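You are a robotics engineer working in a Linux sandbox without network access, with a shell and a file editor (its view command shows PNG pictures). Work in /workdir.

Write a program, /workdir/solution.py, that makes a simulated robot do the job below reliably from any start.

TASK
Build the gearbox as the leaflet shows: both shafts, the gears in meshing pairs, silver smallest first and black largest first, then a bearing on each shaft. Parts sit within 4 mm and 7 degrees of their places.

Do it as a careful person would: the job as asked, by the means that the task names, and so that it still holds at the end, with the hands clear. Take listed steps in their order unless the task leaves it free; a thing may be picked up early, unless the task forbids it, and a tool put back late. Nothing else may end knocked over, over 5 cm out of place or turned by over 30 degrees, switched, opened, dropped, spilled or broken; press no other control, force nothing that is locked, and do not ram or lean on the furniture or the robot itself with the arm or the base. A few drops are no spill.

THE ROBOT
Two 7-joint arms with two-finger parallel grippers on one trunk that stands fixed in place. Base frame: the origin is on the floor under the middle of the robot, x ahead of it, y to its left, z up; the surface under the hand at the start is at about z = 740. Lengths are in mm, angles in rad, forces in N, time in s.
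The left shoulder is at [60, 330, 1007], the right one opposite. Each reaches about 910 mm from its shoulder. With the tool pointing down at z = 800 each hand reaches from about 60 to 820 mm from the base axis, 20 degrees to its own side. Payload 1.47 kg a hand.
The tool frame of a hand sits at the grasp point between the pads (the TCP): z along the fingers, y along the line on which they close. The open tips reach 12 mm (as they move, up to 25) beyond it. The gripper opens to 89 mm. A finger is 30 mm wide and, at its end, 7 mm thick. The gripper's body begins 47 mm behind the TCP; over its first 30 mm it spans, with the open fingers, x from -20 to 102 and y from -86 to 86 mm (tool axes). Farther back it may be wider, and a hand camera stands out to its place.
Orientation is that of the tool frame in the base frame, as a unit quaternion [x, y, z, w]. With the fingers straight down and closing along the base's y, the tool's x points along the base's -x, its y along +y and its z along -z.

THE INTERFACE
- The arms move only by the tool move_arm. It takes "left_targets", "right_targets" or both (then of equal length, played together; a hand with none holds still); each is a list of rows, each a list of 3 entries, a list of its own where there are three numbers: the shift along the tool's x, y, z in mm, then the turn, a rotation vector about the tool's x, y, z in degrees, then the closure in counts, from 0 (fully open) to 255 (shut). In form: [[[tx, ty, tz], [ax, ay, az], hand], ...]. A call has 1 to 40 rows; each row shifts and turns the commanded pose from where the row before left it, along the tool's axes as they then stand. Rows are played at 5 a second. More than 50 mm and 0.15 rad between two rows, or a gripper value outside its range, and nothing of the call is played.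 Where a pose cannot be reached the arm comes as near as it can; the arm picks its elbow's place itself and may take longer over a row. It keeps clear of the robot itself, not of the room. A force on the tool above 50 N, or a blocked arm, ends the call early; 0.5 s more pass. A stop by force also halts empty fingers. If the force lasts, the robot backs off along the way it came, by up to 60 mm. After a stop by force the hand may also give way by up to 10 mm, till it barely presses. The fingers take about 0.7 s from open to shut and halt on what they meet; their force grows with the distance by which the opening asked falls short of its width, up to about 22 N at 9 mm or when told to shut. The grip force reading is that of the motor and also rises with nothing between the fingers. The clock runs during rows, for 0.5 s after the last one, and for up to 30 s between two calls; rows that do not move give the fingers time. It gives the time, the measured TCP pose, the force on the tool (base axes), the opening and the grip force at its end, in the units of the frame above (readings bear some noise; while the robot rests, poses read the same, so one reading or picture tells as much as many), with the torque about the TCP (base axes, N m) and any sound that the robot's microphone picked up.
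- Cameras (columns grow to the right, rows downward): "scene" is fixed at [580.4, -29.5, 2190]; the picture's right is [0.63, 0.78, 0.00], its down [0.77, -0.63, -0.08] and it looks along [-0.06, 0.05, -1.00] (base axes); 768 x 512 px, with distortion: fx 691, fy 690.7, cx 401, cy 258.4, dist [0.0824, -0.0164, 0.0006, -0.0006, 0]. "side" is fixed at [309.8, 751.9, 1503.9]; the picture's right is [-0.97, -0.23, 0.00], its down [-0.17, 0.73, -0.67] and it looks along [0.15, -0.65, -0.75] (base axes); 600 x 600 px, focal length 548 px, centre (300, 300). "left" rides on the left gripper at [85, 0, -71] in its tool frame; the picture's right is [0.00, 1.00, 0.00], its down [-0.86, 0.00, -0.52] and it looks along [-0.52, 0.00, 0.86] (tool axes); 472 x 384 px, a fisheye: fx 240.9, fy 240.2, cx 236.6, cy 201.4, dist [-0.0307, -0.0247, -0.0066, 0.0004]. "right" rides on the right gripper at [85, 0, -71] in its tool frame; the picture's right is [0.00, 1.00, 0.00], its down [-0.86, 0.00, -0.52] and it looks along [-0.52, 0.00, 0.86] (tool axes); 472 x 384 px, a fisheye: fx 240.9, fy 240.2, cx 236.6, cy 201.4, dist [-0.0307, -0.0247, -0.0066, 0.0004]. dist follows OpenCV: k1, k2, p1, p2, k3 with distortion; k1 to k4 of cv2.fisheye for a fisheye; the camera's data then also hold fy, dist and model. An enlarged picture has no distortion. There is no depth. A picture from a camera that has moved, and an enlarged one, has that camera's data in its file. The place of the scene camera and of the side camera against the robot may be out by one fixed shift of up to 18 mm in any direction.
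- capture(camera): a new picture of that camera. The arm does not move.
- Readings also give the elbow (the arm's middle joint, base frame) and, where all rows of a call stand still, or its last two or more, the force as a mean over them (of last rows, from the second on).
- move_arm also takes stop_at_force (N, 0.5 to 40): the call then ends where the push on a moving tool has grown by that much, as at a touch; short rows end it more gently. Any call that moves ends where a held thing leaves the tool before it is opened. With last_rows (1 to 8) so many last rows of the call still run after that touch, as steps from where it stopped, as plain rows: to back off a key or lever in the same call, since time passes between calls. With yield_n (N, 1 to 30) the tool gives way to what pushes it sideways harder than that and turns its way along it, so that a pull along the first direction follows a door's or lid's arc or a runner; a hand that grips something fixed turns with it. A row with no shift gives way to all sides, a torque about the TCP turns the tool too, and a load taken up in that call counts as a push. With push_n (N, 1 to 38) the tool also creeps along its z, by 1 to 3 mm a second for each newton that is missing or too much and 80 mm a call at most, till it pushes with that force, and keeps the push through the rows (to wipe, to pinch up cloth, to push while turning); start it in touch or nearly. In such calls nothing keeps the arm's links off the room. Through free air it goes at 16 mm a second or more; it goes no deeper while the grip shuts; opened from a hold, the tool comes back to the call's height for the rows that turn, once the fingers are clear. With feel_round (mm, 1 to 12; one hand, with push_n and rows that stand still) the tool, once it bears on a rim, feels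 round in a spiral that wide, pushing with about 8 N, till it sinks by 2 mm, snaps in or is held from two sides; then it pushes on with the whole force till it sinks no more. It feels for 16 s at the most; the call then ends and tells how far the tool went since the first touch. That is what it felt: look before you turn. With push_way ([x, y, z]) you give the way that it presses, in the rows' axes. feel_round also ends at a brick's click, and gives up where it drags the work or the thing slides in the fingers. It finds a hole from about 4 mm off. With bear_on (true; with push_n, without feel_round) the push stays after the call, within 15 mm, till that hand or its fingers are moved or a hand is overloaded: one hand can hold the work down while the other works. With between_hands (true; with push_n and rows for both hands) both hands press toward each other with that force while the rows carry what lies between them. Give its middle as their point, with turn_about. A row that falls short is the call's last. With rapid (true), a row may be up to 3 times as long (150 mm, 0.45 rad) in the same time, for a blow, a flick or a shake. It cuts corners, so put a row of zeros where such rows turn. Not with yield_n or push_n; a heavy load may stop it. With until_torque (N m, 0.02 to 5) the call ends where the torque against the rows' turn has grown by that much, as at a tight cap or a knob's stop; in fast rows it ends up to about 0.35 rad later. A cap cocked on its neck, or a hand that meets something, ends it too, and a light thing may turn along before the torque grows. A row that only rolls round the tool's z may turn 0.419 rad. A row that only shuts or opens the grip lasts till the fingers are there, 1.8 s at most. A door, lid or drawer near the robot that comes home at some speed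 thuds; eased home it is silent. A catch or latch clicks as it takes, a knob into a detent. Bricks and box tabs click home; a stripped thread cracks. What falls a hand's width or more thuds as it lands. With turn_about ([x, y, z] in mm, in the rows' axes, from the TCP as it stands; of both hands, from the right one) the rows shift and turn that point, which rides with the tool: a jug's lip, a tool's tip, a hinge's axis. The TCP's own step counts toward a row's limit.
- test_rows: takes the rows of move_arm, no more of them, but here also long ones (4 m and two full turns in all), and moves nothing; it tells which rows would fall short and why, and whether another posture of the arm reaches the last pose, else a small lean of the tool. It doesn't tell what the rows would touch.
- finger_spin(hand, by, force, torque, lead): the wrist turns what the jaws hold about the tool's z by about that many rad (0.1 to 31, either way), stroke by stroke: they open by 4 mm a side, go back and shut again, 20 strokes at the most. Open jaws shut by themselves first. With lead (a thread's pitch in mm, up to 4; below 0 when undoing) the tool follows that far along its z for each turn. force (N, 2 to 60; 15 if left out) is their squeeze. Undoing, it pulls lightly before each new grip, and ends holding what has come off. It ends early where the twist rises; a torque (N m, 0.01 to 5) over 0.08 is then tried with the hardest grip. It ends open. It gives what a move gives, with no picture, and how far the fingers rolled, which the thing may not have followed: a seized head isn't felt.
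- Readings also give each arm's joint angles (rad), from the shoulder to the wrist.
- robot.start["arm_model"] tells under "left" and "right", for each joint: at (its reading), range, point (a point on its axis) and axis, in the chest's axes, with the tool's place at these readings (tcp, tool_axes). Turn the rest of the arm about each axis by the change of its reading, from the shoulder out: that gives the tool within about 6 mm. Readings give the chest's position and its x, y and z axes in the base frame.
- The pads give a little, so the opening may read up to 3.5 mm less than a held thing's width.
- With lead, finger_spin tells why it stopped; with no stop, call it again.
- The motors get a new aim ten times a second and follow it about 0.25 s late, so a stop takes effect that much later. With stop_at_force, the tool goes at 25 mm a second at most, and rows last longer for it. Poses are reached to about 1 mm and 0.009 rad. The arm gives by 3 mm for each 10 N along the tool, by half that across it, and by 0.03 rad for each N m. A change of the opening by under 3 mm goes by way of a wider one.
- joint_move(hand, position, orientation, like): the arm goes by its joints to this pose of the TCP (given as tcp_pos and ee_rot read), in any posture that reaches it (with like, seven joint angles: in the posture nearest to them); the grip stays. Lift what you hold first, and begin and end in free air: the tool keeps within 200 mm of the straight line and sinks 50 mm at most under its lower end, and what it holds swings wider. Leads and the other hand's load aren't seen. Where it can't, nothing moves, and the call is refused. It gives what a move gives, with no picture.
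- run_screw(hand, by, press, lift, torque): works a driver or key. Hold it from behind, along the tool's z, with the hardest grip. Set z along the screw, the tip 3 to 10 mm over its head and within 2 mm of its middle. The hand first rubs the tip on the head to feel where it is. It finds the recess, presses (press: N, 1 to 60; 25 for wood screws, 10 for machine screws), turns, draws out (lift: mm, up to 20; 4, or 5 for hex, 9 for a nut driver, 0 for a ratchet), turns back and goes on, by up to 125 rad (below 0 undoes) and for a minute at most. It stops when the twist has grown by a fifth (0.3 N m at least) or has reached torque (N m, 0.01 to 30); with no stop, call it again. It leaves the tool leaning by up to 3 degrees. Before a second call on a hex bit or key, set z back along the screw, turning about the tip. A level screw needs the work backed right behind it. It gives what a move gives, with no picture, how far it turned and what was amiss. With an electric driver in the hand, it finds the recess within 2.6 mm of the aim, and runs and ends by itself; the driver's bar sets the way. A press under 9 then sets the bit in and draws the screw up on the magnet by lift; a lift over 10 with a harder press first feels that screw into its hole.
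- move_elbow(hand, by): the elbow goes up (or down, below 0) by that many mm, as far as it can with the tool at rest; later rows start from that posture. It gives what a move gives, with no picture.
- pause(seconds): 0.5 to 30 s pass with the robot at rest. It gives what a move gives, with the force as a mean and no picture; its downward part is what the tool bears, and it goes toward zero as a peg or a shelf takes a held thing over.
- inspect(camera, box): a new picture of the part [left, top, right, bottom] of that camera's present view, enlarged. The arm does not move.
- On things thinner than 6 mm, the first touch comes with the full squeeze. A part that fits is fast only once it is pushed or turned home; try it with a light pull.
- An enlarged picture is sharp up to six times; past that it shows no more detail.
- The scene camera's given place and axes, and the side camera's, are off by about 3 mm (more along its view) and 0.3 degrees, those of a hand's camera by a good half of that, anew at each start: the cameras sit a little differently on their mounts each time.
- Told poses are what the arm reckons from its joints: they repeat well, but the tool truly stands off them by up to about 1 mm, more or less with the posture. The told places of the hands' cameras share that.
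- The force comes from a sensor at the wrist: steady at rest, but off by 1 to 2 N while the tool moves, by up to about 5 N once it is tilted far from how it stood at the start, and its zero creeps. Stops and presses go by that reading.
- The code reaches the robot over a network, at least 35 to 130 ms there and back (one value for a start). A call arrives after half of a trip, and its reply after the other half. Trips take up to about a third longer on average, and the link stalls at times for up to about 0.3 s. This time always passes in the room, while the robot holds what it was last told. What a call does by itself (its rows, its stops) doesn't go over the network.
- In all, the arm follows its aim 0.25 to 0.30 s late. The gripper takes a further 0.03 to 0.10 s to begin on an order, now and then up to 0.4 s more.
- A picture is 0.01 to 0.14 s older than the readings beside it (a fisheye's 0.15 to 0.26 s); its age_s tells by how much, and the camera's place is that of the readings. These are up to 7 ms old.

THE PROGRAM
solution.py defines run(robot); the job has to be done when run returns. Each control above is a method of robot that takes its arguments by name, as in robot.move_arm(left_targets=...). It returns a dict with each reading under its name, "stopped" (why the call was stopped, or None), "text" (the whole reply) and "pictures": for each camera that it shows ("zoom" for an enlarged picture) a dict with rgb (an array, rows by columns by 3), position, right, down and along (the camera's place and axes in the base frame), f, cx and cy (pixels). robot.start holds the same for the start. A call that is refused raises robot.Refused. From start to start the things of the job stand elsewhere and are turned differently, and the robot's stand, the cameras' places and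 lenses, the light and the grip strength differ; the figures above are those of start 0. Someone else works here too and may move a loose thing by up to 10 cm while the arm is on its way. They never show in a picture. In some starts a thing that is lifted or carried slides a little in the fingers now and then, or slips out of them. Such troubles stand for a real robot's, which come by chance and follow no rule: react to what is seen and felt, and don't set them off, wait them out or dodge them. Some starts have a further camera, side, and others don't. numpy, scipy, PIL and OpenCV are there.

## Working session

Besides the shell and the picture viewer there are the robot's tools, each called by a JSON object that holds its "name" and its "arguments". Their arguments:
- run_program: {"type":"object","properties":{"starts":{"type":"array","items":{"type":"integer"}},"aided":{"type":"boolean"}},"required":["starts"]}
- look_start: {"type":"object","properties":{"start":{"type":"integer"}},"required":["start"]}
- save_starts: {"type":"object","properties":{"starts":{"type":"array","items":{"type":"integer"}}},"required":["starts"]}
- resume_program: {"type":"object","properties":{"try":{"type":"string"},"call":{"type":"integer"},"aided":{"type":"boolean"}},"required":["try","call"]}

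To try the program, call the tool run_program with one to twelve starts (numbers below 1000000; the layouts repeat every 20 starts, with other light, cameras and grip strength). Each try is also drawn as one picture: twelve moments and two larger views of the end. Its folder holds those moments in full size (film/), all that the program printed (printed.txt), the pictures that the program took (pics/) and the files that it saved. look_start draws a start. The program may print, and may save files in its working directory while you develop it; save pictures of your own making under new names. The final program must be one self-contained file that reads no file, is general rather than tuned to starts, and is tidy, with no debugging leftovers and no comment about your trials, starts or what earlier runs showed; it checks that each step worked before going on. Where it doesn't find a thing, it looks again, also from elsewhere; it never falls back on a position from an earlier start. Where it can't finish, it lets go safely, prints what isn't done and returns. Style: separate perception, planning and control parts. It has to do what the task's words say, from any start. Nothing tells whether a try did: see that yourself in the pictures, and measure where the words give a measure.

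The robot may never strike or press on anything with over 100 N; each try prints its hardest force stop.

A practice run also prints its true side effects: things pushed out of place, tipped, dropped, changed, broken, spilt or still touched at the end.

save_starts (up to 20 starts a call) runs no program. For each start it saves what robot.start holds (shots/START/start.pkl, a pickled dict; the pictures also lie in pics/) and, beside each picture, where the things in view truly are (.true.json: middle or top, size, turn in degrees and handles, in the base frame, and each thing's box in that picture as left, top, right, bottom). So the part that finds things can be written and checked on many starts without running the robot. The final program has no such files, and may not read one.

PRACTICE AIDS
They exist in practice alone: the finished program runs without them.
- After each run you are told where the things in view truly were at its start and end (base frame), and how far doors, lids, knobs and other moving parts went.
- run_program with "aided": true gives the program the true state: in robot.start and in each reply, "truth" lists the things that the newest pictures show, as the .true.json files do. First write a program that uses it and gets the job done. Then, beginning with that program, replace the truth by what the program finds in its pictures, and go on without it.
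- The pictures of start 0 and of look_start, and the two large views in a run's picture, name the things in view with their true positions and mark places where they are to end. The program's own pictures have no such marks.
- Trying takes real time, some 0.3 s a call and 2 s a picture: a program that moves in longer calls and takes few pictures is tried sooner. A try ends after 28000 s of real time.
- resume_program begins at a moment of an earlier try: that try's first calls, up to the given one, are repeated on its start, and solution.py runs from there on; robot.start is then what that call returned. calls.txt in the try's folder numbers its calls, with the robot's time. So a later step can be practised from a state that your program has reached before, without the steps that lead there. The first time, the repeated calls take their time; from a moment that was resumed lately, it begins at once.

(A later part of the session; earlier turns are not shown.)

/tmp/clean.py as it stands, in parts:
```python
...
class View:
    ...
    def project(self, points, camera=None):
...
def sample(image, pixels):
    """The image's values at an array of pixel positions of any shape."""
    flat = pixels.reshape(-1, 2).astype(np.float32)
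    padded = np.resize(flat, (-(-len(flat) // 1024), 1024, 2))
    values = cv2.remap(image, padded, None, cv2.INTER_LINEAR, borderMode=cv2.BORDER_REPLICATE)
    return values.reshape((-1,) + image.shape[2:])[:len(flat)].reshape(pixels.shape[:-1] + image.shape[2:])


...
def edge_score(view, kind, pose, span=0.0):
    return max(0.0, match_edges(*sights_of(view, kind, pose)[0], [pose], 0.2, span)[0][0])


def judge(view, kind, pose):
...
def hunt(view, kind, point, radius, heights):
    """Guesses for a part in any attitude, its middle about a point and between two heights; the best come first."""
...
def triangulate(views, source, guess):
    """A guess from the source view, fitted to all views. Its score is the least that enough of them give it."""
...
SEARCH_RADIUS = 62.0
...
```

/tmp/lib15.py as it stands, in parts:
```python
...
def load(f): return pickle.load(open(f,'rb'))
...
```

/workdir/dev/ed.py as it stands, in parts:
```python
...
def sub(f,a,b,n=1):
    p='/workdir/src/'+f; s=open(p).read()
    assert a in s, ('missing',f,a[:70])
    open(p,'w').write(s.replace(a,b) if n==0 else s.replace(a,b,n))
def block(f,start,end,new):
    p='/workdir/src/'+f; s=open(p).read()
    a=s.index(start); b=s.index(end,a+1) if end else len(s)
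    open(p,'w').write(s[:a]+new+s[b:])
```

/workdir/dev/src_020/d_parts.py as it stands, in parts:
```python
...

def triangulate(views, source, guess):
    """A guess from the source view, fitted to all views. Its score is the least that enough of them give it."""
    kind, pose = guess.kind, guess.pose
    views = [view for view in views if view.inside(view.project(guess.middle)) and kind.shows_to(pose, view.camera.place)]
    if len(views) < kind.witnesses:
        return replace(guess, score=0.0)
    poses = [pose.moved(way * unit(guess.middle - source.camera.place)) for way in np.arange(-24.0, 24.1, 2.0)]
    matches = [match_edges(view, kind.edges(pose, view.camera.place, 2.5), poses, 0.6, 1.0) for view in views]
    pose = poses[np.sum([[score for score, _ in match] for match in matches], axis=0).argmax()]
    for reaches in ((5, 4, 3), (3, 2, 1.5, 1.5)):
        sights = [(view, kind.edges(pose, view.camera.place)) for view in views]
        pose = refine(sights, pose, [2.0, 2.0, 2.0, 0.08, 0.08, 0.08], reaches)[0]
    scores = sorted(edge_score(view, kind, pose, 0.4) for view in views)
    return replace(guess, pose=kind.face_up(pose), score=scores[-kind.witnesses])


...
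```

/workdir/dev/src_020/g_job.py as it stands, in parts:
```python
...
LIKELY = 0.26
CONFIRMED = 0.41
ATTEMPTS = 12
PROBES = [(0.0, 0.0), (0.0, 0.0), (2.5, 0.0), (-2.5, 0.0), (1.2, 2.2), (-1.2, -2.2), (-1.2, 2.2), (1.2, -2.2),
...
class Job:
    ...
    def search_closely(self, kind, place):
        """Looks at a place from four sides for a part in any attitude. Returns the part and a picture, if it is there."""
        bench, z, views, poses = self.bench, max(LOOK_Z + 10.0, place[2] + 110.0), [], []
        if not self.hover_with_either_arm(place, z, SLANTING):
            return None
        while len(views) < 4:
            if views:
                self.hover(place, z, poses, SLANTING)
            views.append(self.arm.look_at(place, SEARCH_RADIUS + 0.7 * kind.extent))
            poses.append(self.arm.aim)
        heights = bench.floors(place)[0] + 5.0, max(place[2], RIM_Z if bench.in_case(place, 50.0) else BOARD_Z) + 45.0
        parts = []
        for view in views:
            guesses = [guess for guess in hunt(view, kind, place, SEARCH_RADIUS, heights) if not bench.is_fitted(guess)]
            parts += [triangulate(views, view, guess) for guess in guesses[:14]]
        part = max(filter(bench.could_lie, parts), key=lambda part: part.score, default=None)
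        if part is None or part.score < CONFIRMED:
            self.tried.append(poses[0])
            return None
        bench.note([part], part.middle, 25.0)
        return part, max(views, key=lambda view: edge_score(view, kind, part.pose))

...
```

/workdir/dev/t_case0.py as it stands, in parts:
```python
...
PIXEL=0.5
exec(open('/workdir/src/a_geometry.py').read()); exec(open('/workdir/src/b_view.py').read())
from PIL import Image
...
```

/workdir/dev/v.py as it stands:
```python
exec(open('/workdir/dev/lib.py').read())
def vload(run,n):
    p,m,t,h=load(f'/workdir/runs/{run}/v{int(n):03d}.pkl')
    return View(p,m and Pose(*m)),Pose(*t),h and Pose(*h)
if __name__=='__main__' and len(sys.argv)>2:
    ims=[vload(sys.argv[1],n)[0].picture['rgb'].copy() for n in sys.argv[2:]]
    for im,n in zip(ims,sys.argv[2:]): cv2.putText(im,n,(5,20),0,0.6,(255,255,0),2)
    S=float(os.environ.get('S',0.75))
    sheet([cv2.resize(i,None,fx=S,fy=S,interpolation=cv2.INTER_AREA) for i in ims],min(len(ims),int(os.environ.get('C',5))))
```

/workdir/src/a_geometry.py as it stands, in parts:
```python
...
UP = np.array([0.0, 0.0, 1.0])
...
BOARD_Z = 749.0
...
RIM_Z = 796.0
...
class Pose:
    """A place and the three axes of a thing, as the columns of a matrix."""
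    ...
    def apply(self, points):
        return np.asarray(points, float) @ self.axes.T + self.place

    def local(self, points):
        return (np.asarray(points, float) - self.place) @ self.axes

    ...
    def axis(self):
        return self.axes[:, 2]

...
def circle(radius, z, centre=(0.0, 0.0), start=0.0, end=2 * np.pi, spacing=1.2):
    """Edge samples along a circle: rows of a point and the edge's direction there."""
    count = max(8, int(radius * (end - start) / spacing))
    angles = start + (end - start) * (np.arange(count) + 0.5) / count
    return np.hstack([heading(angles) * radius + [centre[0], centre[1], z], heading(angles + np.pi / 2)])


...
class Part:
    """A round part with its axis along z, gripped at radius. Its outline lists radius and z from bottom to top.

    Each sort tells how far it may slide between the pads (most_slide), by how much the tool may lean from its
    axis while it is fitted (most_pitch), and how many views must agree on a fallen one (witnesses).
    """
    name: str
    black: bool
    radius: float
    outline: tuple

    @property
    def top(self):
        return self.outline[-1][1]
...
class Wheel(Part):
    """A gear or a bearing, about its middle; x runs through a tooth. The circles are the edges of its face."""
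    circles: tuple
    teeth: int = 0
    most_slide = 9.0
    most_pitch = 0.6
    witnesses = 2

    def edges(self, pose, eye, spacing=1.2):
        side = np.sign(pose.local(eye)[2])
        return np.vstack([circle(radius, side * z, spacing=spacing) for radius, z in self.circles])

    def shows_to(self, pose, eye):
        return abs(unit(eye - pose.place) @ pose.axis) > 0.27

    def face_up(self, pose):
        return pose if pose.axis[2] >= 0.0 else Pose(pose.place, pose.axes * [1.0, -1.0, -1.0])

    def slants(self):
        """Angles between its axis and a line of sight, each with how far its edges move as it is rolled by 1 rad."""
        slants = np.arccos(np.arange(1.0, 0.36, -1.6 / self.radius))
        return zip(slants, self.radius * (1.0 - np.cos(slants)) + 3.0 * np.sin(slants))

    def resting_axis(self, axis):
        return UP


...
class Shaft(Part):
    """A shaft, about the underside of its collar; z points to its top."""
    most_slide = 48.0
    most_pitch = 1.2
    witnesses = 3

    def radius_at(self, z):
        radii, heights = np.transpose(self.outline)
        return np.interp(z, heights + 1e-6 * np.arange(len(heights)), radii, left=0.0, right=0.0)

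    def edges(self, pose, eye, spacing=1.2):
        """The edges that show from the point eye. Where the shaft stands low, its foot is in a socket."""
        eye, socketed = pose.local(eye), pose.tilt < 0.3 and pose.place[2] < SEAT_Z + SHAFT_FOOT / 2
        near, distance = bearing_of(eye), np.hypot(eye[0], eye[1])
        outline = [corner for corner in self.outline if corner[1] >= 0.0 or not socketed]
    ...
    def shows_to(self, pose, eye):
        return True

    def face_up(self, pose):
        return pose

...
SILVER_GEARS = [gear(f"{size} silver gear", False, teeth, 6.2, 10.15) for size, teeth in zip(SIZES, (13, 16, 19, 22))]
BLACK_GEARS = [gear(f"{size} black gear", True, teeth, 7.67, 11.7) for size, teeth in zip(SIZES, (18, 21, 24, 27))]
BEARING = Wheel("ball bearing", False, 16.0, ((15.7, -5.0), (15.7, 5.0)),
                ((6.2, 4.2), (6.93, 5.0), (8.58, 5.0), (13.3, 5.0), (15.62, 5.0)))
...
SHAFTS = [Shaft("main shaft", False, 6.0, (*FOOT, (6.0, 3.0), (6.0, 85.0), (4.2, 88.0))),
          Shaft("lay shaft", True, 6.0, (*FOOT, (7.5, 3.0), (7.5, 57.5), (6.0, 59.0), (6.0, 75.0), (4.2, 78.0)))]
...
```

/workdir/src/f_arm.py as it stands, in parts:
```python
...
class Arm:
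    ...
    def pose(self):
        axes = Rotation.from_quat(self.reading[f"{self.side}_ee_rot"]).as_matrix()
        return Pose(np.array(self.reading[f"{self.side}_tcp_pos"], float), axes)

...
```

View /tmp/m.png

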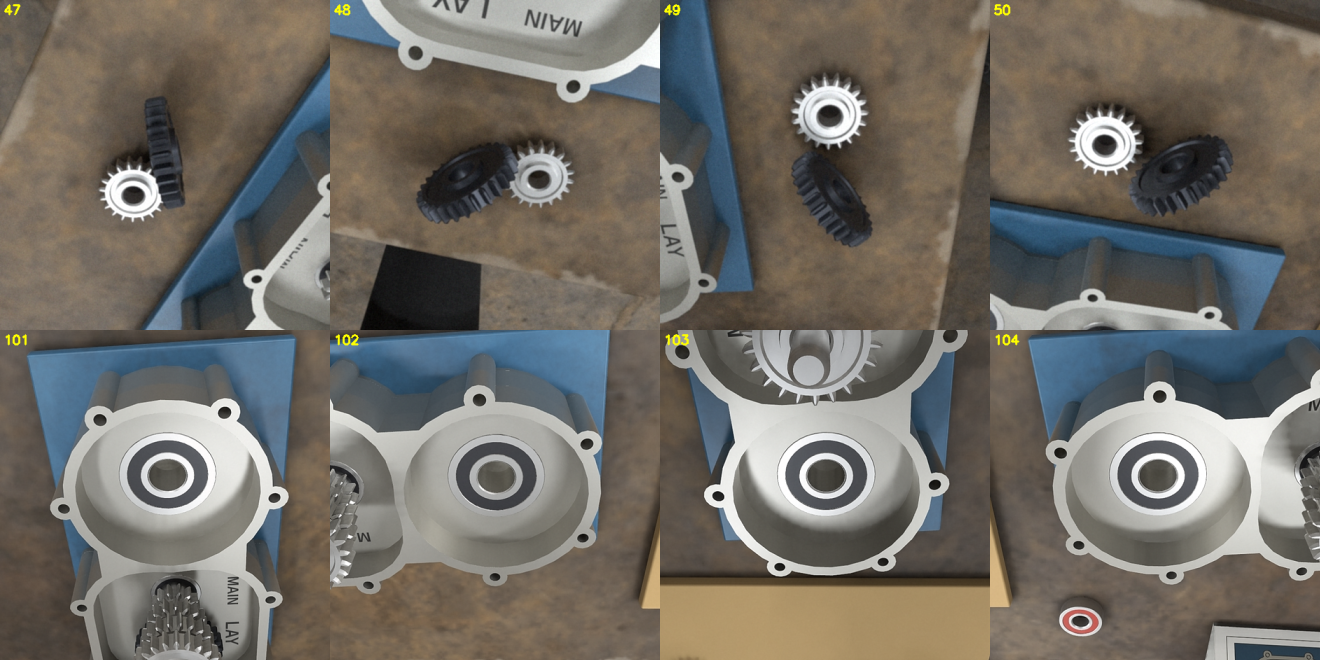

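```bash
cd /workdir; cat dev/lib.py; echo ----; cat dev/hunt2.py; echo ----; grep -a "search_closely" runs/0{1[3-9],2}*/log.txt | grep -av TRUTH | grep -av "!!" | wc -l; grep -a "search_closely" runs/0{1[3-9],2}*/log.txt | grep -av TRUTH | grep -av "\-> None" | sed -e 's/  */ /g' -e 's/ of \[.*//' | cut -c1-200; nproc
```

```text
import sys,pickle,glob,time,os,json
PIXEL=float(os.environ.get('PIXEL',0.5))
for _f in sorted(glob.glob('/workdir/src/[a-z]_*.py')): exec(compile(open(_f).read(),_f,'exec'))
from PIL import Image
np.set_printoptions(precision=2,suppress=True,linewidth=200)
def load(f): return pickle.load(open(f,'rb'))
def draw(view,edges,pose,scale=1,col=(0,255,0),im=None):
    if im is None: im=cv2.resize(view.picture['rgb'],None,fx=scale,fy=scale,interpolation=cv2.INTER_CUBIC)
    for u in (view.project(pose.apply(edges[:,:3]))+0.5)*scale-0.5:
        x,y=int(round(u[0])),int(round(u[1]))
        if 0<=x<im.shape[1] and 0<=y<im.shape[0]: im[y,x]=col
    return im
def sheet(ims,cols,f='/tmp/m.png'):
    h=max(i.shape[0] for i in ims); w=max(i.shape[1] for i in ims)
    ims=[np.pad(i,((0,h-i.shape[0]),(0,w-i.shape[1]),(0,0))) for i in ims]
    while len(ims)%cols: ims.append(ims[0]*0)
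    Image.fromarray(np.vstack([np.hstack(ims[i:i+cols]) for i in range(0,len(ims),cols)])).save(f)
def rect(view,pose,xs,ys,z):
    P=np.stack(np.broadcast_arrays(xs[None,:],ys[:,None],z),-1).astype(float)
    return sample(view.rgb,view.project(pose.apply(P)))
CAL=load('/workdir/dev/cal.pkl')
def hview(s,name):
    p=load(f'/workdir/runs/009_start{s}/{name}.pkl')
    d=[np.linalg.norm(np.array(p['position'])-p['last'][h+'_tcp_pos']) for h in('left','right')]
    h=('left','right')[int(np.argmin(d))]
    return View(p,Pose(*CAL[s,h]))
def hovers(word):
    for s in (2,6,8,11,14,19):
        for i,t in enumerate(load(f'/workdir/runs/009_start{s}/truth.pkl')):
            if word in t['name'] and 'board' not in t['name'] and 'leaflet' not in t['name'] and os.path.exists(f'/workdir/runs/009_start{s}/p{i}_hover.pkl'): yield s,i,t
def sviews(s):
    run=f'/workdir/runs/009_start{s}/'; T=load(run+'truth.pkl')
    sv=View(load(run+'scene.pkl')); tiles=[View(load(f)) for f in sorted(glob.glob(run+'tile*.pkl'))]
    case=find_case([sv]+tiles,(200,-400),(750,400),(0,1))
    shift=np.array(T[0]['centre'])-case.apply([-22.3,0,-8])
    return [View(v.picture,Pose(v.camera.axes.T@shift)) for v in [sv]+tiles],T
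def pload(f):
    j=json.load(open(f[:-4]+'.json')); j['rgb']=np.array(Image.open(f).convert('RGB')); return j
----
exec(open('/workdir/dev/hunt.py').read().split("if __name__=='__main__' and len(sys.argv)>1 and sys.argv[0]")[0])
import itertools
def shows(view,kind,pose):
    return view.inside(view.project(pose.apply(kind.middle))) and (isinstance(kind,Shaft) or abs(unit(view.camera.place-pose.place)@pose.axis)>0.27)
def triangulate(views,source,kind,pose):
    views=[v for v in views if shows(v,kind,pose)]
    if len(views)<2: return 0,pose,[]
    poses=[pose.moved(way*unit(pose.apply(kind.middle)-source.camera.place)) for way in np.arange(-24.0,24.1,2.0)]
    total=sum(np.array([s for s,_ in match_edges(v,kind.edges(pose,v.camera.place,2.5),poses,0.6,1.0)]) for v in views)
    pose=poses[int(np.argmax(total))]
    for reaches in ((5,4,3),(3,2,1.5,1.5)):
        pose=refine([(v,kind.edges(pose,v.camera.place)) for v in views],pose,[2,2,2,.08,.08,.08],reaches)[0]
    sc=sorted((match_edges(*sights_of(v,kind,pose)[0],[pose],0.2,0.4)[0][0] for v in views),reverse=True)
    return sc[1],pose,sc
GROUPS={0:[(66,71,80,94),(99,101,103,128),(66,99,80,130)],1:[(86,91,102),(86,91,100)],2:[(13,14,21),(26,27,8),(13,14,21,26)],3:[(17,22,23,25),(22,25,29)],4:[(11,13,15),(11,13,15,30),(26,28,30)]}
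cv2.setNumThreads(1)
for i in map(int,sys.argv[1]):
    run,kind,p,ns=FALLEN[i]; C=load(f'/tmp/cand{i}.pkl')
    for g in GROUPS[i]:
        vs=[vload(run,n)[0] for n in g]; t=time.time()
        R=sorted([triangulate(vs,v,kind,Pose(a,b)) for n,v in zip(g,vs) for s,a,b in C[n][:14]],key=lambda r:-r[0])
        good=[np.linalg.norm(r[1].apply(kind.middle)-p.apply(kind.middle))<4 for r in R]
        print(run[-2:],g,'%.0fs'%(time.time()-t))
        for r in [r for r,o in zip(R,good) if o][:1]: print('    TRUE',np.array(r[2]),np.array(err(vs[0],kind,p,r[1])))
        for r in [r for r,o in zip(R,good) if not o][:3]: print('   false',np.array(r[2]),r[1].apply(kind.middle)-p.apply(kind.middle),r[1].place,r[1].axis)
----
40
runs/016_start10/log.txt: search_closely lay shaft at [ 438.76 -189.85 776. ] -> <lay shaft [ 438.91 -222.84 751. ] tilt 87.1 yaw -170.5 sc 0.48>
runs/016_start10/log.txt: search_closely lay shaft at [ 428.98 -195.63 749.53] -> <lay shaft [ 438.68 -223.02 750.84] tilt 87.1 yaw 35.8 sc 0.52>
runs/016_start10/log.txt: search_closely lay shaft at [ 428.94 -196.4 748.83] -> <lay shaft [ 438.65 -222.97 750.86] tilt 87.0 yaw -175.0 sc 0.54>
runs/016_start10/log.txt: search_closely lay shaft at [ 410.6 -355.44 780. ] -> <lay shaft [ 416.37 -384.81 759.77] tilt 85.8 yaw 53.6 sc 0.51>
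runs/016_start11/log.txt: search_closely main shaft at [501.32 59.78 785. ] -> <main shaft [525.32 69.16 759.89] tilt 87.9 yaw 160.8 sc 0.53>
runs/016_start11/log.txt: search_closely main shaft at [ 575.31 -189.52 791. ] -> <main shaft [ 549.67 -165.81 795.7 ] tilt 0.2 yaw 17.0 sc 0.53>
runs/016_start12/log.txt: search_closely main shaft at [ 439. -100. 759.] -> <main shaft [ 456.69 -104.43 804.65] tilt 45.1 yaw 120.0 sc 0.56>
runs/016_start12/log.txt: search_closely main shaft at [ 430.79 -281.29 785. ] -> <main shaft [ 468.69 -287.06 758.68] tilt 87.1 yaw -113.1 sc 0.48>
runs/016_start12/log.txt: search_closely smallest silver gear at [ 509.83 -101.97 791. ] -> <smallest silver gear [483.61 -73.52 783.04] tilt 0.7 yaw 89.9 sc 0.82>
runs/016_start12/log.txt: search_closely smallest silver gear at [483.27 -73.7 783. ] -> <smallest silver gear [483.46 -73.43 782.65] tilt 0.3 yaw -106.2 sc 0.81>
runs/016_start13/log.txt: search_closely lay shaft at [558.76 44.81 816.66] -> <lay shaft [563.6 44.81 796.35] tilt 0.3 yaw -45.1 sc 0.58>
runs/016_start13/log.txt: search_closely small silver gear at [588.65 9.48 783. ] -> <small silver gear [588.74 9.35 782.97] tilt 1.1 yaw 40.8 sc 0.65>
runs/016_start13/log.txt: search_closely small silver gear at [588.51 9.24 783. ] -> <small silver gear [588.71 9.27 783.09] tilt 0.3 yaw -31.2 sc 0.65>
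runs/016_start13/log.txt: search_closely small silver gear at [588.65 9.28 783. ] -> <small silver gear [588.72 9.38 783.03] tilt 0.5 yaw 37.7 sc 0.66>
runs/016_start13/log.txt: search_closely small silver gear at [588.67 9.4 783. ] -> <small silver gear [588.62 9.15 782.95] tilt 0.5 yaw -114.8 sc 0.67>
runs/016_start13/log.txt: search_closely small silver gear at [588.84 9.21 783. ] -> <small silver gear [588.6 9.33 783.01] tilt 0.5 yaw -115.4 sc 0.68>
runs/016_start13/log.txt: search_closely small silver gear at [588.44 9.34 783. ] -> <small silver gear [588.65 9.4 783.02] tilt 0.4 yaw 40.3 sc 0.65>
runs/016_start13/log.txt: search_closely small silver gear at [588.6 9.44 783. ] -> <small silver gear [588.5 9.35 782.99] tilt 0.6 yaw -120.2 sc 0.67>
runs/016_start13/log.txt: search_closely small silver gear at [588.73 9.33 783. ] -> <small silver gear [588.76 9.34 783.16] tilt 0.5 yaw 40.3 sc 0.65>
runs/016_start13/log.txt: search_closely small silver gear at [588.69 9.48 783. ] -> <small silver gear [588.73 9.29 783. ] tilt 0.5 yaw 39.3 sc 0.66>
runs/016_start13/log.txt: search_closely small silver gear at [588.84 9.15 783. ] -> <small silver gear [588.6 9.12 782.95] tilt 0.3 yaw 37.3 sc 0.66>
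runs/016_start13/log.txt: search_closely small silver gear at [588.72 9.35 783. ] -> <small silver gear [588.4 8.89 782.97] tilt 1.6 yaw -126.1 sc 0.66>
runs/016_start14/log.txt: search_closely main shaft at [507.97 -85.65 791. ] -> <main shaft [483.75 -94.42 767.97] tilt 39.9 yaw -61.8 sc 0.45>
runs/017_start60/log.txt: search_closely largest black gear at [494.99 108.87 792.71] -> <largest black gear [495.05 109.04 792.8 ] tilt 6.0 yaw 127.8 sc 0.48>
runs/020_start59/log.txt: search_closely ball bearing at [ 571.58 -282.3 753.16] -> <ball bearing [ 571.7 -282.24 752.91] tilt 34.2 yaw 160.5 sc 0.91>
runs/021_start73/log.txt: search_closely largest black gear at [437. 7. 759.] -> <largest black gear [431.05 19.24 768.99] tilt 89.9 yaw 131.5 sc 0.44>
runs/021_start73/log.txt: search_closely smallest black gear at [561.74 -84.39 791. ] -> <smallest black gear [ 560.96 -100.52 806.7 ] tilt 62.2 yaw 89.4 sc 0.45>
runs/021_start79/log.txt: search_closely ball bearing at [ 572.88 -280.77 753.1 ] -> <ball bearing [ 573.02 -280.47 752.89] tilt 33.6 yaw 135.0 sc 0.94>
2
```

```bash
cd /workdir; cat > dev/t_close.py <<'EOF'
exec(open('/workdir/dev/v.py').read().split("if __name__")[0])
import re
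cv2.setNumThreads(1)
KINDS={k.name:k for k in SILVER_GEARS+BLACK_GEARS+[BEARING]+SHAFTS}
def cases():
    seen=set()
    for f in sorted(glob.glob('/workdir/runs/0[12]*/log.txt')):
        run=f.split('/')[-2]
        if run<'016': continue
        vs=[]
        for l in open(f,errors='replace'):
            m=re.match(r'\s*look_at v(\d+)',l)
            if m: vs.append(int(m[1]))
            m=re.match(r'\s*search_closely (.*?) at \[(.*?)\] -> (None|<.*?\[(.*?)\])',l)
            if m:
                place=np.array(m[2].split(),float); key=(run,m[1],tuple(np.rint(place/10)))
                if key in seen: continue
                seen.add(key)
                yield run,KINDS[m[1]],place,vs[-4:],None if m[3]=='None' else np.array(m[4].split(),float)
if __name__=='__main__':
    half=int(sys.argv[1]); out=[]
    todo=[c for c in cases() if isinstance(c[1],Wheel)]
    todo+=[(r,k,p,v,None) for r,kk,p,v,t in todo if t is None and p[2]==791 for k in (SILVER_GEARS[0],SILVER_GEARS[2],BLACK_GEARS[1],BEARING)]
    for run,kind,place,ns,found in todo[half::2]:
        views=[vload(run,n)[0] for n in ns]
        heights=(781.0 if place[2]>780 else 745.0),max(place[2],RIM_Z if place[2]>775 else BOARD_Z)+45.0
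        parts=[]
        for view in views:
            parts+=[triangulate(views,view,g) for g in hunt(view,kind,place,SEARCH_RADIUS,heights)[:14]]
        parts=sorted(parts,key=lambda p:-p.score)[:25]
        out.append((run,kind.name,place,ns,found,[(p.pose.place,p.pose.axes,p.score) for p in parts]))
        pickle.dump(out,open(f'/workdir/dev/close{half}.pkl','wb'))
        print(run,kind.name,place,found,parts[0].pose.place,round(parts[0].score,2),flush=True)
EOF
(python3 dev/t_close.py 0 > /tmp/c0.txt 2>&1 &) ; timeout 570 python3 dev/t_close.py 1 > /tmp/c1.txt 2>&1; cat /tmp/c0.txt /tmp/c1.txt
```

```text
016_start12 smallest silver gear [ 509.83 -101.97  791.  ] [483.61 -73.52 783.04] [483.61 -73.52 783.04] 0.82
016_start13 small silver gear [588.65   9.48 783.  ] [588.74   9.35 782.97] [588.57   9.36 783.  ] 0.64
020_start59 ball bearing [ 571.58 -282.3   753.16] [ 571.7  -282.24  752.91] [ 571.57 -282.79  752.76] 0.92
021_start73 largest black gear [561.62 -84.77 791.  ] None [561.62 -86.19 772.03] 0.5
021_start73 smallest black gear [ 504.9 -112.4  747. ] None [560.95 -86.44 772.26] 0.46
021_start73 smallest black gear [556.31  23.07 791.  ] None [555.19  42.74 813.3 ] 0.49
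021_start73 smallest silver gear [556.35  22.7  791.  ] None [548.12   0.11 762.03] 0.41
021_start73 small black gear [556.35  22.7  791.  ] None [555.41  43.85 784.07] 0.26
021_start73 smallest silver gear [561.62 -84.77 791.  ] None [575.22 -61.74 824.33] 0.54
021_start73 small black gear [561.62 -84.77 791.  ] None [555.99 -96.56 804.24] 0.33
021_start73 smallest silver gear [556.31  23.07 791.  ] None [554.6   46.64 811.45] 0.43
021_start73 small black gear [556.31  23.07 791.  ] None [555.71  43.04 813.47] 0.49
016_start12 smallest silver gear [483.27 -73.7  783.  ] [483.46 -73.43 782.65] [483.72 -72.72 781.57] 0.82
017_start60 largest black gear [494.99 108.87 792.71] [495.05 109.04 792.8 ] [495.06 109.06 792.78] 0.48
021_start73 largest black gear [556.35  22.7  791.  ] None [559.09  39.27 795.95] 0.25
021_start73 largest black gear [437.   7. 759.] [431.05  19.24 768.99] [431.05  19.24 768.99] 0.44
021_start73 smallest black gear [561.74 -84.39 791.  ] [ 560.96 -100.52  806.7 ] [ 561.02 -100.69  806.91] 0.47
021_start79 ball bearing [ 572.88 -280.77  753.1 ] [ 573.02 -280.47  752.89] [ 572.99 -280.51  752.89] 0.94
021_start73 large silver gear [556.35  22.7  791.  ] None [556.22  41.68 768.95] 0.32
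021_start73 ball bearing [556.35  22.7  791.  ] None [555.66  42.07 771.27] 0.47
021_start73 large silver gear [561.62 -84.77 791.  ] None [560.73 -86.43 767.63] 0.39
021_start73 ball bearing [561.62 -84.77 791.  ] None [562.77 -83.54 776.8 ] 0.38
021_start73 large silver gear [556.31  23.07 791.  ] None [556.39  42.1  810.5 ] 0.34
021_start73 ball bearing [556.31  23.07 791.  ] None [554.9   42.71 813.35] 0.39
```

```bash
cd /workdir; cat > dev/t_close2.py <<'EOF'
exec(open('/workdir/dev/t_close.py').read().split("if __name__=='__main__':")[0])
def toward(view,pose):
    return pose if pose.local(view.camera.place)[2]>0 else Pose(pose.place,pose.axes*[1.,-1.,-1.])
for run,name,place,ns,found,parts in load('/workdir/dev/close0.pkl')+load('/workdir/dev/close1.pkl'):
    kind=KINDS[name]; views=[vload(run,n)[0] for n in ns]
    print(run,name,place,'FOUND' if found is not None else '')
    shown=[]
    for p,a,s in parts:
        pose=Pose(p,a)
        if s<0.36 or any(np.linalg.norm(p-q)<5 for q in shown): continue
        shown.append(p); out=[]
        for v in views:
            if not kind.shows_to(pose,v.camera.place): continue
            q=toward(v,pose)
            g=sample(v.rgb,v.project(q.apply(circle(kind.outline[0][0]-1.5,kind.top)[:,:3]))).mean(-1)
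            out.append('e%.2f j%.2f g%d/%d/%d'%(edge_score(v,kind,pose,0.4),judge(v,kind,q).score,*np.percentile(g,[20,50,80])))
        print('    %s t%.0f %.2f'%(p,np.degrees(pose.tilt),s),' | '.join(out))
EOF
python3 dev/t_close2.py
```

```text
016_start12 smallest silver gear [ 509.83 -101.97  791.  ] FOUND
    [483.61 -73.52 783.04] t1 0.82 e0.53 j0.46 g87/233/236 | e0.47 j0.35 g119/153/156 | e0.84 j0.68 g196/205/219 | e0.82 j0.69 g202/225/230
    [517.89 -77.08 767.32] t33 0.39 e0.42 j0.08 g75/85/128 | e0.14 j0.05 g51/62/156 | e0.32 j0.09 g49/65/144 | e0.39 j0.11 g68/105/137
    [511.73 -81.91 777.93] t46 0.38 e0.43 j0.13 g60/82/116 | e0.38 j0.09 g52/58/154 | e0.05 j0.04 g66/98/137 | e0.00 j0.00 g64/112/134
    [516.89 -69.62 769.73] t65 0.36 e0.36 j0.16 g83/109/139 | e0.46 j0.04 g65/76/137
016_start13 small silver gear [588.65   9.48 783.  ] FOUND
    [588.57   9.36 783.  ] t1 0.64 e0.64 j0.55 g253/254/255 | e0.64 j0.57 g241/249/254 | e0.17 j0.14 g91/105/255 | e0.66 j0.64 g222/235/245
020_start59 ball bearing [ 571.58 -282.3   753.16] FOUND
    [ 571.57 -282.79  752.76] t35 0.92 e0.88 j0.83 g179/185/191 | e0.96 j0.94 g247/249/253 | e0.92 j0.80 g251/253/254 | e0.82 j0.71 g216/250/253
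    [ 575.33 -282.71  766.77] t88 0.45 e0.46 j0.08 g150/244/251 | e0.45 j0.00 g133/162/170
    [ 579.19 -282.8   757.64] t73 0.44 e0.47 j0.00 g175/190/253 | e0.44 j0.00 g134/146/248
021_start73 largest black gear [561.62 -84.77 791.  ] 
    [561.62 -86.19 772.03] t3 0.50 e0.50 j0.13 g64/128/168 | e0.51 j0.05 g65/140/246 | e0.45 j0.07 g85/134/240 | e0.49 j0.09 g91/168/242
    [558.92 -86.51 767.08] t18 0.46 e0.35 j0.13 g62/66/129 | e0.46 j0.06 g63/139/223 | e0.46 j0.10 g94/169/253 | e0.35 j0.17 g81/92/248
    [565.4  -89.32 768.65] t26 0.40 e0.41 j0.08 g61/110/168 | e0.40 j0.11 g63/245/246 | e0.35 j0.10 g81/90/254 | e0.34 j0.13 g88/97/251
    [563.24 -83.78 767.52] t19 0.40 e0.35 j0.11 g60/89/140 | e0.35 j0.11 g61/66/105 | e0.42 j0.08 g92/167/254 | e0.40 j0.08 g139/244/254
021_start73 smallest black gear [ 504.9 -112.4  747. ] 
    [560.95 -86.44 772.26] t4 0.46 e0.46 j0.05 g62/175/182 | e0.41 j0.05 g72/138/222 | e0.25 j0.11 g87/139/235 | e0.49 j0.07 g59/199/225
    [561.33 -83.1  768.26] t19 0.38 e0.27 j0.12 g60/69/180 | e0.38 j0.13 g70/79/188 | e0.34 j0.08 g96/234/236 | e0.44 j0.10 g81/214/237
021_start73 smallest black gear [556.31  23.07 791.  ] 
    [555.19  42.74 813.3 ] t2 0.49 e0.45 j0.11 g28/50/69 | e0.52 j0.16 g29/56/81 | e0.49 j0.18 g35/50/65 | e0.26 j0.19 g36/51/96
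021_start73 smallest silver gear [556.35  22.7  791.  ] 
    [548.12   0.11 762.03] t30 0.41 e0.41 j0.06 g137/174/229 | e0.00 j0.00 g110/142/174 | e0.41 j0.14 g77/94/187 | e0.16 j0.09 g73/97/121
    [554.21   3.96 778.84] t65 0.41 e0.49 j0.22 g80/110/199 | e0.41 j0.15 g35/97/119
    [557.07   2.98 773.39] t63 0.38 e0.38 j0.15 g64/89/173 | e0.41 j0.16 g60/99/132
021_start73 small black gear [556.35  22.7  791.  ] 
021_start73 smallest silver gear [561.62 -84.77 791.  ] 
    [575.22 -61.74 824.33] t51 0.54 e0.08 j0.05 g123/145/163 | e0.74 j0.13 g245/246/247
    [ 580.95 -105.57  827.52] t60 0.43 e0.81 j0.15 g237/251/255 | e0.01 j0.00 g103/112/222
    [ 577.82 -101.51  813.43] t35 0.42 e0.15 j0.07 g56/60/70 | e0.61 j0.18 g238/252/255 | e0.06 j0.07 g97/118/178
021_start73 small black gear [561.62 -84.77 791.  ] 
021_start73 smallest silver gear [556.31  23.07 791.  ] 
    [554.6   46.64 811.45] t17 0.43 e0.43 j0.11 g26/36/69 | e0.43 j0.13 g27/39/60 | e0.34 j0.10 g31/37/67 | e0.26 j0.07 g29/43/78
    [555.64  60.67 850.12] t42 0.41 e0.01 j0.00 g76/79/186 | e0.41 j0.11 g25/50/82
021_start73 small black gear [556.31  23.07 791.  ] 
    [555.71  43.04 813.47] t2 0.49 e0.49 j0.42 g29/53/70 | e0.51 j0.51 g29/58/80 | e0.41 j0.30 g35/54/65 | e0.21 j0.17 g29/50/94
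016_start12 smallest silver gear [483.27 -73.7  783.  ] FOUND
    [483.72 -72.72 781.57] t1 0.82 e0.82 j0.70 g181/190/194 | e0.51 j0.28 g207/232/235 | e0.09 j0.02 g135/142/169 | e0.82 j0.68 g197/204/211
    [483.8  -73.61 799.72] t90 0.47 e0.48 j0.28 g141/232/235 | e0.47 j0.29 g154/200/212
    [482.41 -78.34 782.83] t28 0.41 e0.41 j0.31 g90/154/193 | e0.48 j0.29 g210/234/235 | e0.04 j0.04 g121/141/149 | e0.41 j0.24 g88/201/213
017_start60 largest black gear [494.99 108.87 792.71] FOUND
    [495.06 109.06 792.78] t6 0.48 e0.26 j0.21 g45/63/253 | e0.45 j0.34 g40/48/49 | e0.53 j0.39 g25/47/56 | e0.48 j0.51 g37/52/64
021_start73 largest black gear [556.35  22.7  791.  ] 
021_start73 largest black gear [437.   7. 759.] FOUND
    [431.05  19.24 768.99] t90 0.44 e0.45 j0.28 g27/28/30 | e0.44 j0.31 g33/37/40 | e0.44 j0.35 g30/33/42
021_start73 smallest black gear [561.74 -84.39 791.  ] FOUND
    [ 561.02 -100.69  806.91] t62 0.47 e0.62 j0.05 g222/238/248 | e0.04 j0.04 g114/123/147 | e0.00 j0.00 g99/161/170
021_start79 ball bearing [ 572.88 -280.77  753.1 ] FOUND
    [ 572.99 -280.51  752.89] t35 0.94 e0.89 j0.88 g203/207/212 | e0.97 j0.95 g254/254/254 | e0.94 j0.94 g246/254/255 | e0.89 j0.84 g218/228/238
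    [ 574.83 -280.46  766.08] t83 0.52 e0.52 j0.44 g161/213/254 | e0.81 j0.76 g218/229/236
    [ 572.98 -276.89  748.68] t36 0.49 e0.49 j0.12 g157/184/201 | e0.57 j0.00 g162/166/253 | e0.09 j0.00 g149/163/242 | e0.09 j0.00 g131/154/179
021_start73 large silver gear [556.35  22.7  791.  ] 
021_start73 ball bearing [556.35  22.7  791.  ] 
    [555.66  42.07 771.27] t1 0.47 e0.27 j0.00 g121/200/241 | e0.47 j0.00 g109/177/198 | e0.48 j0.00 g135/198/215 | e0.42 j0.00 g91/217/240
021_start73 large silver gear [561.62 -84.77 791.  ] 
    [560.73 -86.43 767.63] t23 0.39 e0.39 j0.05 g58/64/184 | e0.39 j0.09 g57/60/66 | e0.40 j0.04 g86/92/243 | e0.30 j0.07 g81/97/235
021_start73 ball bearing [561.62 -84.77 791.  ] 
    [562.77 -83.54 776.8 ] t17 0.38 e0.37 j0.00 g59/176/186 | e0.38 j0.02 g92/139/247 | e0.38 j0.00 g86/230/254 | e0.37 j0.00 g80/223/244
021_start73 large silver gear [556.31  23.07 791.  ] 
021_start73 ball bearing [556.31  23.07 791.  ] 
    [554.9   42.71 813.35] t4 0.39 e0.39 j0.00 g35/59/73 | e0.43 j0.00 g37/60/77 | e0.35 j0.00 g25/47/69 | e0.27 j0.00 g33/54/156
```

```bash
cd /workdir; cat > /tmp/p.py <<'EOF'
import sys; sys.path.insert(0,'/workdir/dev')
from ed import *
sub('a_geometry.py','''    axis while it is fitted (most_pitch), and how many views must agree on a fallen one (witnesses).
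''','''    axis while it is fitted (most_pitch), and how many views must agree on a fallen one (witnesses) and how well (proof).
''')
sub('a_geometry.py','''    witnesses = 2
''','''    witnesses = 2
    proof = 0.24
''')
sub('a_geometry.py','''    witnesses = 3
''','''    witnesses = 3
    proof = 0.41
''')
sub('a_geometry.py','''    def face_up(self, pose):
        return pose if pose.axis[2] >= 0.0 else Pose(pose.place, pose.axes * [1.0, -1.0, -1.0])
''','''    def face_toward(self, pose, way):
        return pose if pose.axis @ way >= 0.0 else Pose(pose.place, pose.axes * [1.0, -1.0, -1.0])
''')
sub('a_geometry.py','''    def face_up(self, pose):
        return pose
''','''    def face_toward(self, pose, way):
        return pose
''')
sub('d_parts.py','''def triangulate(views, source, guess):''','''def testimony(view, kind, pose):
    """How well one view bears out that a part has this pose."""
    if isinstance(kind, Shaft):
        return edge_score(view, kind, pose, 0.4)
    eye = view.camera.place
    return judge(view, kind, kind.face_toward(pose, eye - pose.place)).score if kind.shows_to(pose, eye) else 0.0


def triangulate(views, source, guess):''')
sub('d_parts.py','''    scores = sorted(edge_score(view, kind, pose, 0.4) for view in views)
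    return replace(guess, pose=kind.face_up(pose), score=scores[-kind.witnesses])''','''    scores = sorted(testimony(view, kind, pose) for view in views)
    return replace(guess, pose=kind.face_toward(pose, UP), score=scores[-kind.witnesses])''')
sub('g_job.py','CONFIRMED = 0.41\n','')
sub('g_job.py','part.score < CONFIRMED','part.score < kind.proof')
EOF
python3 /tmp/p.py; grep -n "face_up\|CONFIRMED" src/*; cat dev/hunt.py | head -30; cat dev/cover.py; cat dev/cover2.py
```

```text
exec(open('/workdir/dev/scan.py').read().split("def flank")[0])
P=dict(scale=1.8,blur=0.9,tol=1.6,dstep=1.06,most=1.2,k=3,sscale=1.5)
def scan(view, kind, point, radius, heights):
    eye, wheel = view.camera.place, isinstance(kind, Wheel)
    distance, scale = np.linalg.norm(point - eye), P['scale'] if wheel else P['sscale']
    camera = Pose(eye, turn(rotation_between(UP, unit(point - eye))))
    size = cv2.getOptimalDFTSize(int(2 * (radius + kind.extent) * scale))
    x, y = np.meshgrid(*[(np.arange(size) - size // 2) / (2 * scale * distance)] * 2)
    rays = np.stack([2 * x, 2 * y, 1.0 - x * x - y * y], -1) @ camera.axes.T
    pixels = view.project(eye + rays)
    tones = sample(cv2.GaussianBlur(view.tones, (0, 0), 0.3 * view.scale_at(point) / scale), pixels)
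    field = edge_field(tones, P['blur']) * view.inside(pixels)
    spectrum = cv2.dft(np.dstack([field.real, field.imag]))
    near, far = (np.linalg.norm(view.slide(point, z) - eye) for z in heights[::-1])
    slants = np.arccos(np.arange(1.0, np.cos(P['most']), -P['tol'] / kind.radius)) if wheel else np.radians([10, 17, 24, 31, 38, 46, 54, 63, 75, 90, 105, 117, 126, 134])
    matches = []; P['n']=0
    for slant in slants:
        best, which, tried = np.zeros((size, size), np.float32), np.zeros((size, size), np.int32), []
        axes = turn([0.0, np.pi - slant, 0.0])
        pose = Pose(distance * UP - axes @ kind.middle, axes)
        edges = kind.edges(camera * pose, eye, 1.5)
        start, end = (pose.apply(edges[:, :3] + step * edges[:, 3:]) for step in (0.0, 0.05))
        start, end = (points[:, :2] @ [1.0, 1.0j] / points[:, 2] * scale * distance for points in (start, end))
        normals = -((end - start) / np.abs(end - start)) ** 2 / len(edges)
        reach = (kind.radius * (1.0 - np.cos(slant)) + 3.0 * np.sin(slant)) if wheel else 0.7 * kind.extent * np.sin(slant)
        for roll in np.linspace(0.0, 2 * np.pi, 1 + int(2 * np.pi * reach / P['tol']), endpoint=False):
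            for away in np.geomspace(near, far, 1 + int(np.log(far / near) / np.log(P['dstep']))):
                cells = start * np.exp(1j * roll) * distance / away
                kernel = np.zeros((size, size), np.complex64)
                np.add.at(kernel, (np.rint(cells.imag).astype(int), np.rint(cells.real).astype(int)), normals * np.exp(2j * roll))
exec(open('/workdir/dev/lib.py').read())
RESTS=[r for f in (2,3) for r in load(f'/workdir/dev/rests{f}.pkl') if np.isfinite(r[1]).all()]
CASE=Pose(np.array([0,0,SEAT_Z]))
def bench_for(n):
    b=Bench(case=CASE); b.built={s:Pose(s.place_in(CASE)) for s in STEPS[:n]}; return b
def inside(x): return x[2]>778 and min(np.hypot(x[0],x[1]),np.hypot(x[0]-40,x[1]))>5
if __name__=='__main__':
  tot={}; bad=[]; kinds=[]
  for n,x,ax in RESTS[int(sys.argv[2])::int(sys.argv[1])]:
    x=x+[0,0,0.4]
    if not inside(x): continue
    b=bench_for(n); part=Sighting(STEPS[n].kind,Pose(x,ax),1)
    g=plan_grasps(part,floor_under(part,b.floors(x)),b.obstacles(),lambda p:0.0)
    tot.setdefault(n,[]).append(bool(g)); kinds.append(min(g,key=lambda x:x[0]) if g else None)
    if not g: bad.append((n,x,ax))
  for n in sorted(tot): print(STEPS[n],'%d of %d'%(sum(tot[n]),len(tot[n])),' failing tilts',sorted(int(np.degrees(Pose(x,ax).tilt)) for m,x,ax in bad if m==n))
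  print('all',np.mean(sum(tot.values(),[])))
  pickle.dump(bad,open('/tmp/bad.pkl','wb'))
  ks=[k for k in kinds if k]; print('pinch',sum(k[1].width==10 for k in ks),'tight',sum(k[1].room<10 for k in ks),'direct',sum(k[0]<45 for k in ks),'of',len(ks))
exec(open('/workdir/dev/cover.py').read().split("if __name__")[0])
L=[r for r in RESTS if r[0]>=10 and inside(r[1])][int(sys.argv[1])::5]
for n,x,ax in L:
    x=x+[0,0,0.4]; part=Sighting(STEPS[n].kind,Pose(x,ax),1); res=[]
    for m in (8,6,4):
        b=bench_for(m); g=plan_grasps(part,floor_under(part,b.floors(x)),b.obstacles(),lambda p:0.0)
        res.append(round(min(c for c,_ in g)) if g else None)
    print(n,x,int(np.degrees(part.pose.tilt)),res,flush=True)
```

```bash
cd /workdir; cat > dev/t_close3.py <<'EOF'
exec(open('/workdir/dev/t_close.py').read().split("if __name__=='__main__':")[0])
for run,name,place,ns,found,parts in load('/workdir/dev/close0.pkl')+load('/workdir/dev/close1.pkl'):
    kind=KINDS[name]; views=[vload(run,n)[0] for n in ns]
    R=sorted(((sorted(testimony(v,kind,Pose(p,a)) for v in views)[-2],p,Pose(p,a).tilt) for p,a,s in parts),key=lambda r:-r[0])
    print(run,name,found,'->',R[0][1],'%.0f %.2f'%(np.degrees(R[0][2]),R[0][0]))
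FALLEN=load('/workdir/dev/fallen.pkl') if False else None
EOF
python3 dev/t_close3.py; head -c 900 dev/scan.py; (timeout 500 python3 dev/cover.py 4 0 > /tmp/cov.txt 2>&1 &); timeout 500 python3 dev/cover2.py 0 | head -40; cat /tmp/cov.txt
```

```text
016_start12 smallest silver gear [483.61 -73.52 783.04] -> [483.58 -73.52 783.03] 1 0.69
016_start13 small silver gear [588.74   9.35 782.97] -> [588.57   9.36 783.  ] 1 0.57
020_start59 ball bearing [ 571.7  -282.24  752.91] -> [ 571.7  -282.23  752.9 ] 34 0.87
021_start73 largest black gear None -> [560.25 -87.3  772.32] 33 0.15
021_start73 smallest black gear None -> [536.97 -89.45 764.42] 73 0.17
021_start73 smallest black gear None -> [552.83  44.57 809.09] 13 0.28
021_start73 smallest silver gear None -> [555.05   2.2  785.1 ] 16 0.30
021_start73 small black gear None -> [562.41  35.43 779.05] 63 0.12
021_start73 smallest silver gear None -> [ 587.25 -124.95  793.94] 17 0.13
021_start73 small black gear None -> [533.88 -68.69 833.01] 71 0.16
021_start73 smallest silver gear None -> [552.18   4.38 834.24] 51 0.17
021_start73 small black gear None -> [555.53  42.27 813.28] 1 0.44
016_start12 smallest silver gear [483.46 -73.43 782.65] -> [483.72 -72.72 781.57] 1 0.68
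017_start60 largest black gear [495.05 109.04 792.8 ] -> [495.06 109.   792.84] 6 0.41
021_start73 largest black gear None -> [623.5   19.44 800.13] 77 0.11
021_start73 largest black gear [431.05  19.24 768.99] -> [431.01  18.95 768.89] 88 0.32
021_start73 smallest black gear [ 560.96 -100.52  806.7 ] -> [555.47 -87.86 770.96] 85 0.15
021_start79 ball bearing [ 573.02 -280.47  752.89] -> [ 572.99 -280.51  752.89] 35 0.94
021_start73 large silver gear None -> [590.1   69.85 800.14] 68 0.14
021_start73 ball bearing None -> [555.66  42.07 771.27] 1 0.00
021_start73 large silver gear None -> [572.24 -66.59 820.87] 68 0.13
021_start73 ball bearing None -> [562.77 -83.54 776.8 ] 17 0.00
021_start73 large silver gear None -> [556.39  42.1  810.5 ] 4 0.17
021_start73 ball bearing None -> [556.6    1.24 830.14] 8 0.00
exec(open('/workdir/dev/fallen.py').read().split("if __name__=='__main__':\n  ims")[0].replace("__name__=='__main__' and","False and"))
from scipy import fft
FALLEN=[(run,KINDS[name],Pose(p,a),ns) for run,name,p,a,ns in load('/workdir/dev/fallen.pkl')]
def flank(kind,pose,eye,spacing):
    eye=pose.local(eye); near=bearing_of(eye); side=np.hypot(eye[0],eye[1])/np.linalg.norm(eye)
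    if side<0.5: return np.zeros((0,6))
    if not kind.teeth: return circle(15.62,-5.0*np.sign(eye[2]),start=near-1.4,end=near+1.4,spacing=spacing)
    arcs=np.vstack([circle(kind.teeth,z,start=near-1.1,end=near+1.1,spacing=spacing/side**2) for z in(-2.0,2.0)])
    arcs[:,3:]=UP
    return arcs
if __name__=='__main__':
  for run,kind,p,ns in FALLEN[:2]:
    for n in ns:
        v=vload(run,n)[0]; q=refine(sights_of(v,kind,p),p,[1,1,1,.03,.03,.03],(3,2,1.5))[0]
        ob=np.degrees(np.arccos(abs(unit(v.camera.p10 [ 19.5   32.42 791.11] 51 [None, None, 54]
10 [-80.95   2.84 781.35] 0 [21, 21, 21]
10 [-12.43 -27.69 786.89] 25 [None, None, None]
10 [ -7.41 -26.87 792.32] 69 [None, None, 91]
10 [ -9.15  25.18 792.34] 70 [None, None, None]
10 [  9.59  33.46 781.35] 0 [None, None, None]
10 [-19.73 -22.82 791.82] 89 [None, None, 81]
10 [ 30.74 -35.88 791.82] 89 [None, None, 61]
11 [ 58.36  31.61 792.  ] 62 [None, None, None]
11 [ 16.48  36.21 794.13] 55 [None, None, None]
11 [  8.69 -33.44 781.35] 0 [None, None, None]
11 [ 25.44 -39.2  797.59] 21 [35, 35, 35]
11 [ 36.16  36.82 791.79] 59 [None, None, 70]
11 [  4.74 -29.78 781.35] 0 [None, None, None]
```

```bash
cd /workdir; cat > /tmp/p.py <<'EOF'
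import sys; sys.path.insert(0,'/workdir/dev')
from ed import *
block('d_parts.py','def testimony(','def triangulate(','''def testimony(view, kind, pose):
    """How well the edges in one view bear out a part's pose. A wheel must also show its colour, and its teeth or seal."""
    eye = view.camera.place
    if isinstance(kind, Wheel):
        if not kind.shows_to(pose, eye) or judge(view, kind, kind.face_toward(pose, eye - pose.place)).score < 0.22:
            return 0.0
    return edge_score(view, kind, pose, 0.4)


''')
sub('a_geometry.py','proof = 0.24','proof = 0.36')
EOF
python3 /tmp/p.py; python3 dev/t_close3.py; cat /tmp/cov.txt; dev/build.sh drop
```

```text
016_start12 smallest silver gear [483.61 -73.52 783.04] -> [483.61 -73.52 783.04] 1 0.82
016_start13 small silver gear [588.74   9.35 782.97] -> [588.57   9.36 783.  ] 1 0.64
020_start59 ball bearing [ 571.7  -282.24  752.91] -> [ 571.57 -282.79  752.76] 35 0.92
021_start73 largest black gear None -> [561.62 -86.19 772.03] 3 0.00
021_start73 smallest black gear None -> [560.95 -86.44 772.26] 4 0.00
021_start73 smallest black gear None -> [556.32  41.53 811.21] 12 0.36
021_start73 smallest silver gear None -> [555.05   2.2  785.1 ] 16 0.35
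021_start73 small black gear None -> [555.41  43.85 784.07] 69 0.00
021_start73 smallest silver gear None -> [575.22 -61.74 824.33] 51 0.00
021_start73 small black gear None -> [555.99 -96.56 804.24] 68 0.00
021_start73 smallest silver gear None -> [554.6   46.64 811.45] 17 0.00
021_start73 small black gear None -> [555.71  43.04 813.47] 2 0.49
016_start12 smallest silver gear [483.46 -73.43 782.65] -> [483.72 -72.72 781.57] 1 0.82
017_start60 largest black gear [495.05 109.04 792.8 ] -> [495.06 109.06 792.78] 6 0.48
021_start73 largest black gear None -> [559.09  39.27 795.95] 68 0.00
021_start73 largest black gear [431.05  19.24 768.99] -> [431.05  19.24 768.99] 90 0.44
021_start73 smallest black gear [ 560.96 -100.52  806.7 ] -> [ 561.02 -100.69  806.91] 62 0.00
021_start79 ball bearing [ 573.02 -280.47  752.89] -> [ 572.99 -280.51  752.89] 35 0.94
021_start73 large silver gear None -> [556.22  41.68 768.95] 12 0.00
021_start73 ball bearing None -> [555.66  42.07 771.27] 1 0.00
021_start73 large silver gear None -> [560.73 -86.43 767.63] 23 0.00
021_start73 ball bearing None -> [562.77 -83.54 776.8 ] 17 0.00
021_start73 large silver gear None -> [556.39  42.1  810.5 ] 4 0.00
021_start73 ball bearing None -> [554.9   42.71 813.35] 4 0.00
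2104 solution.py
```

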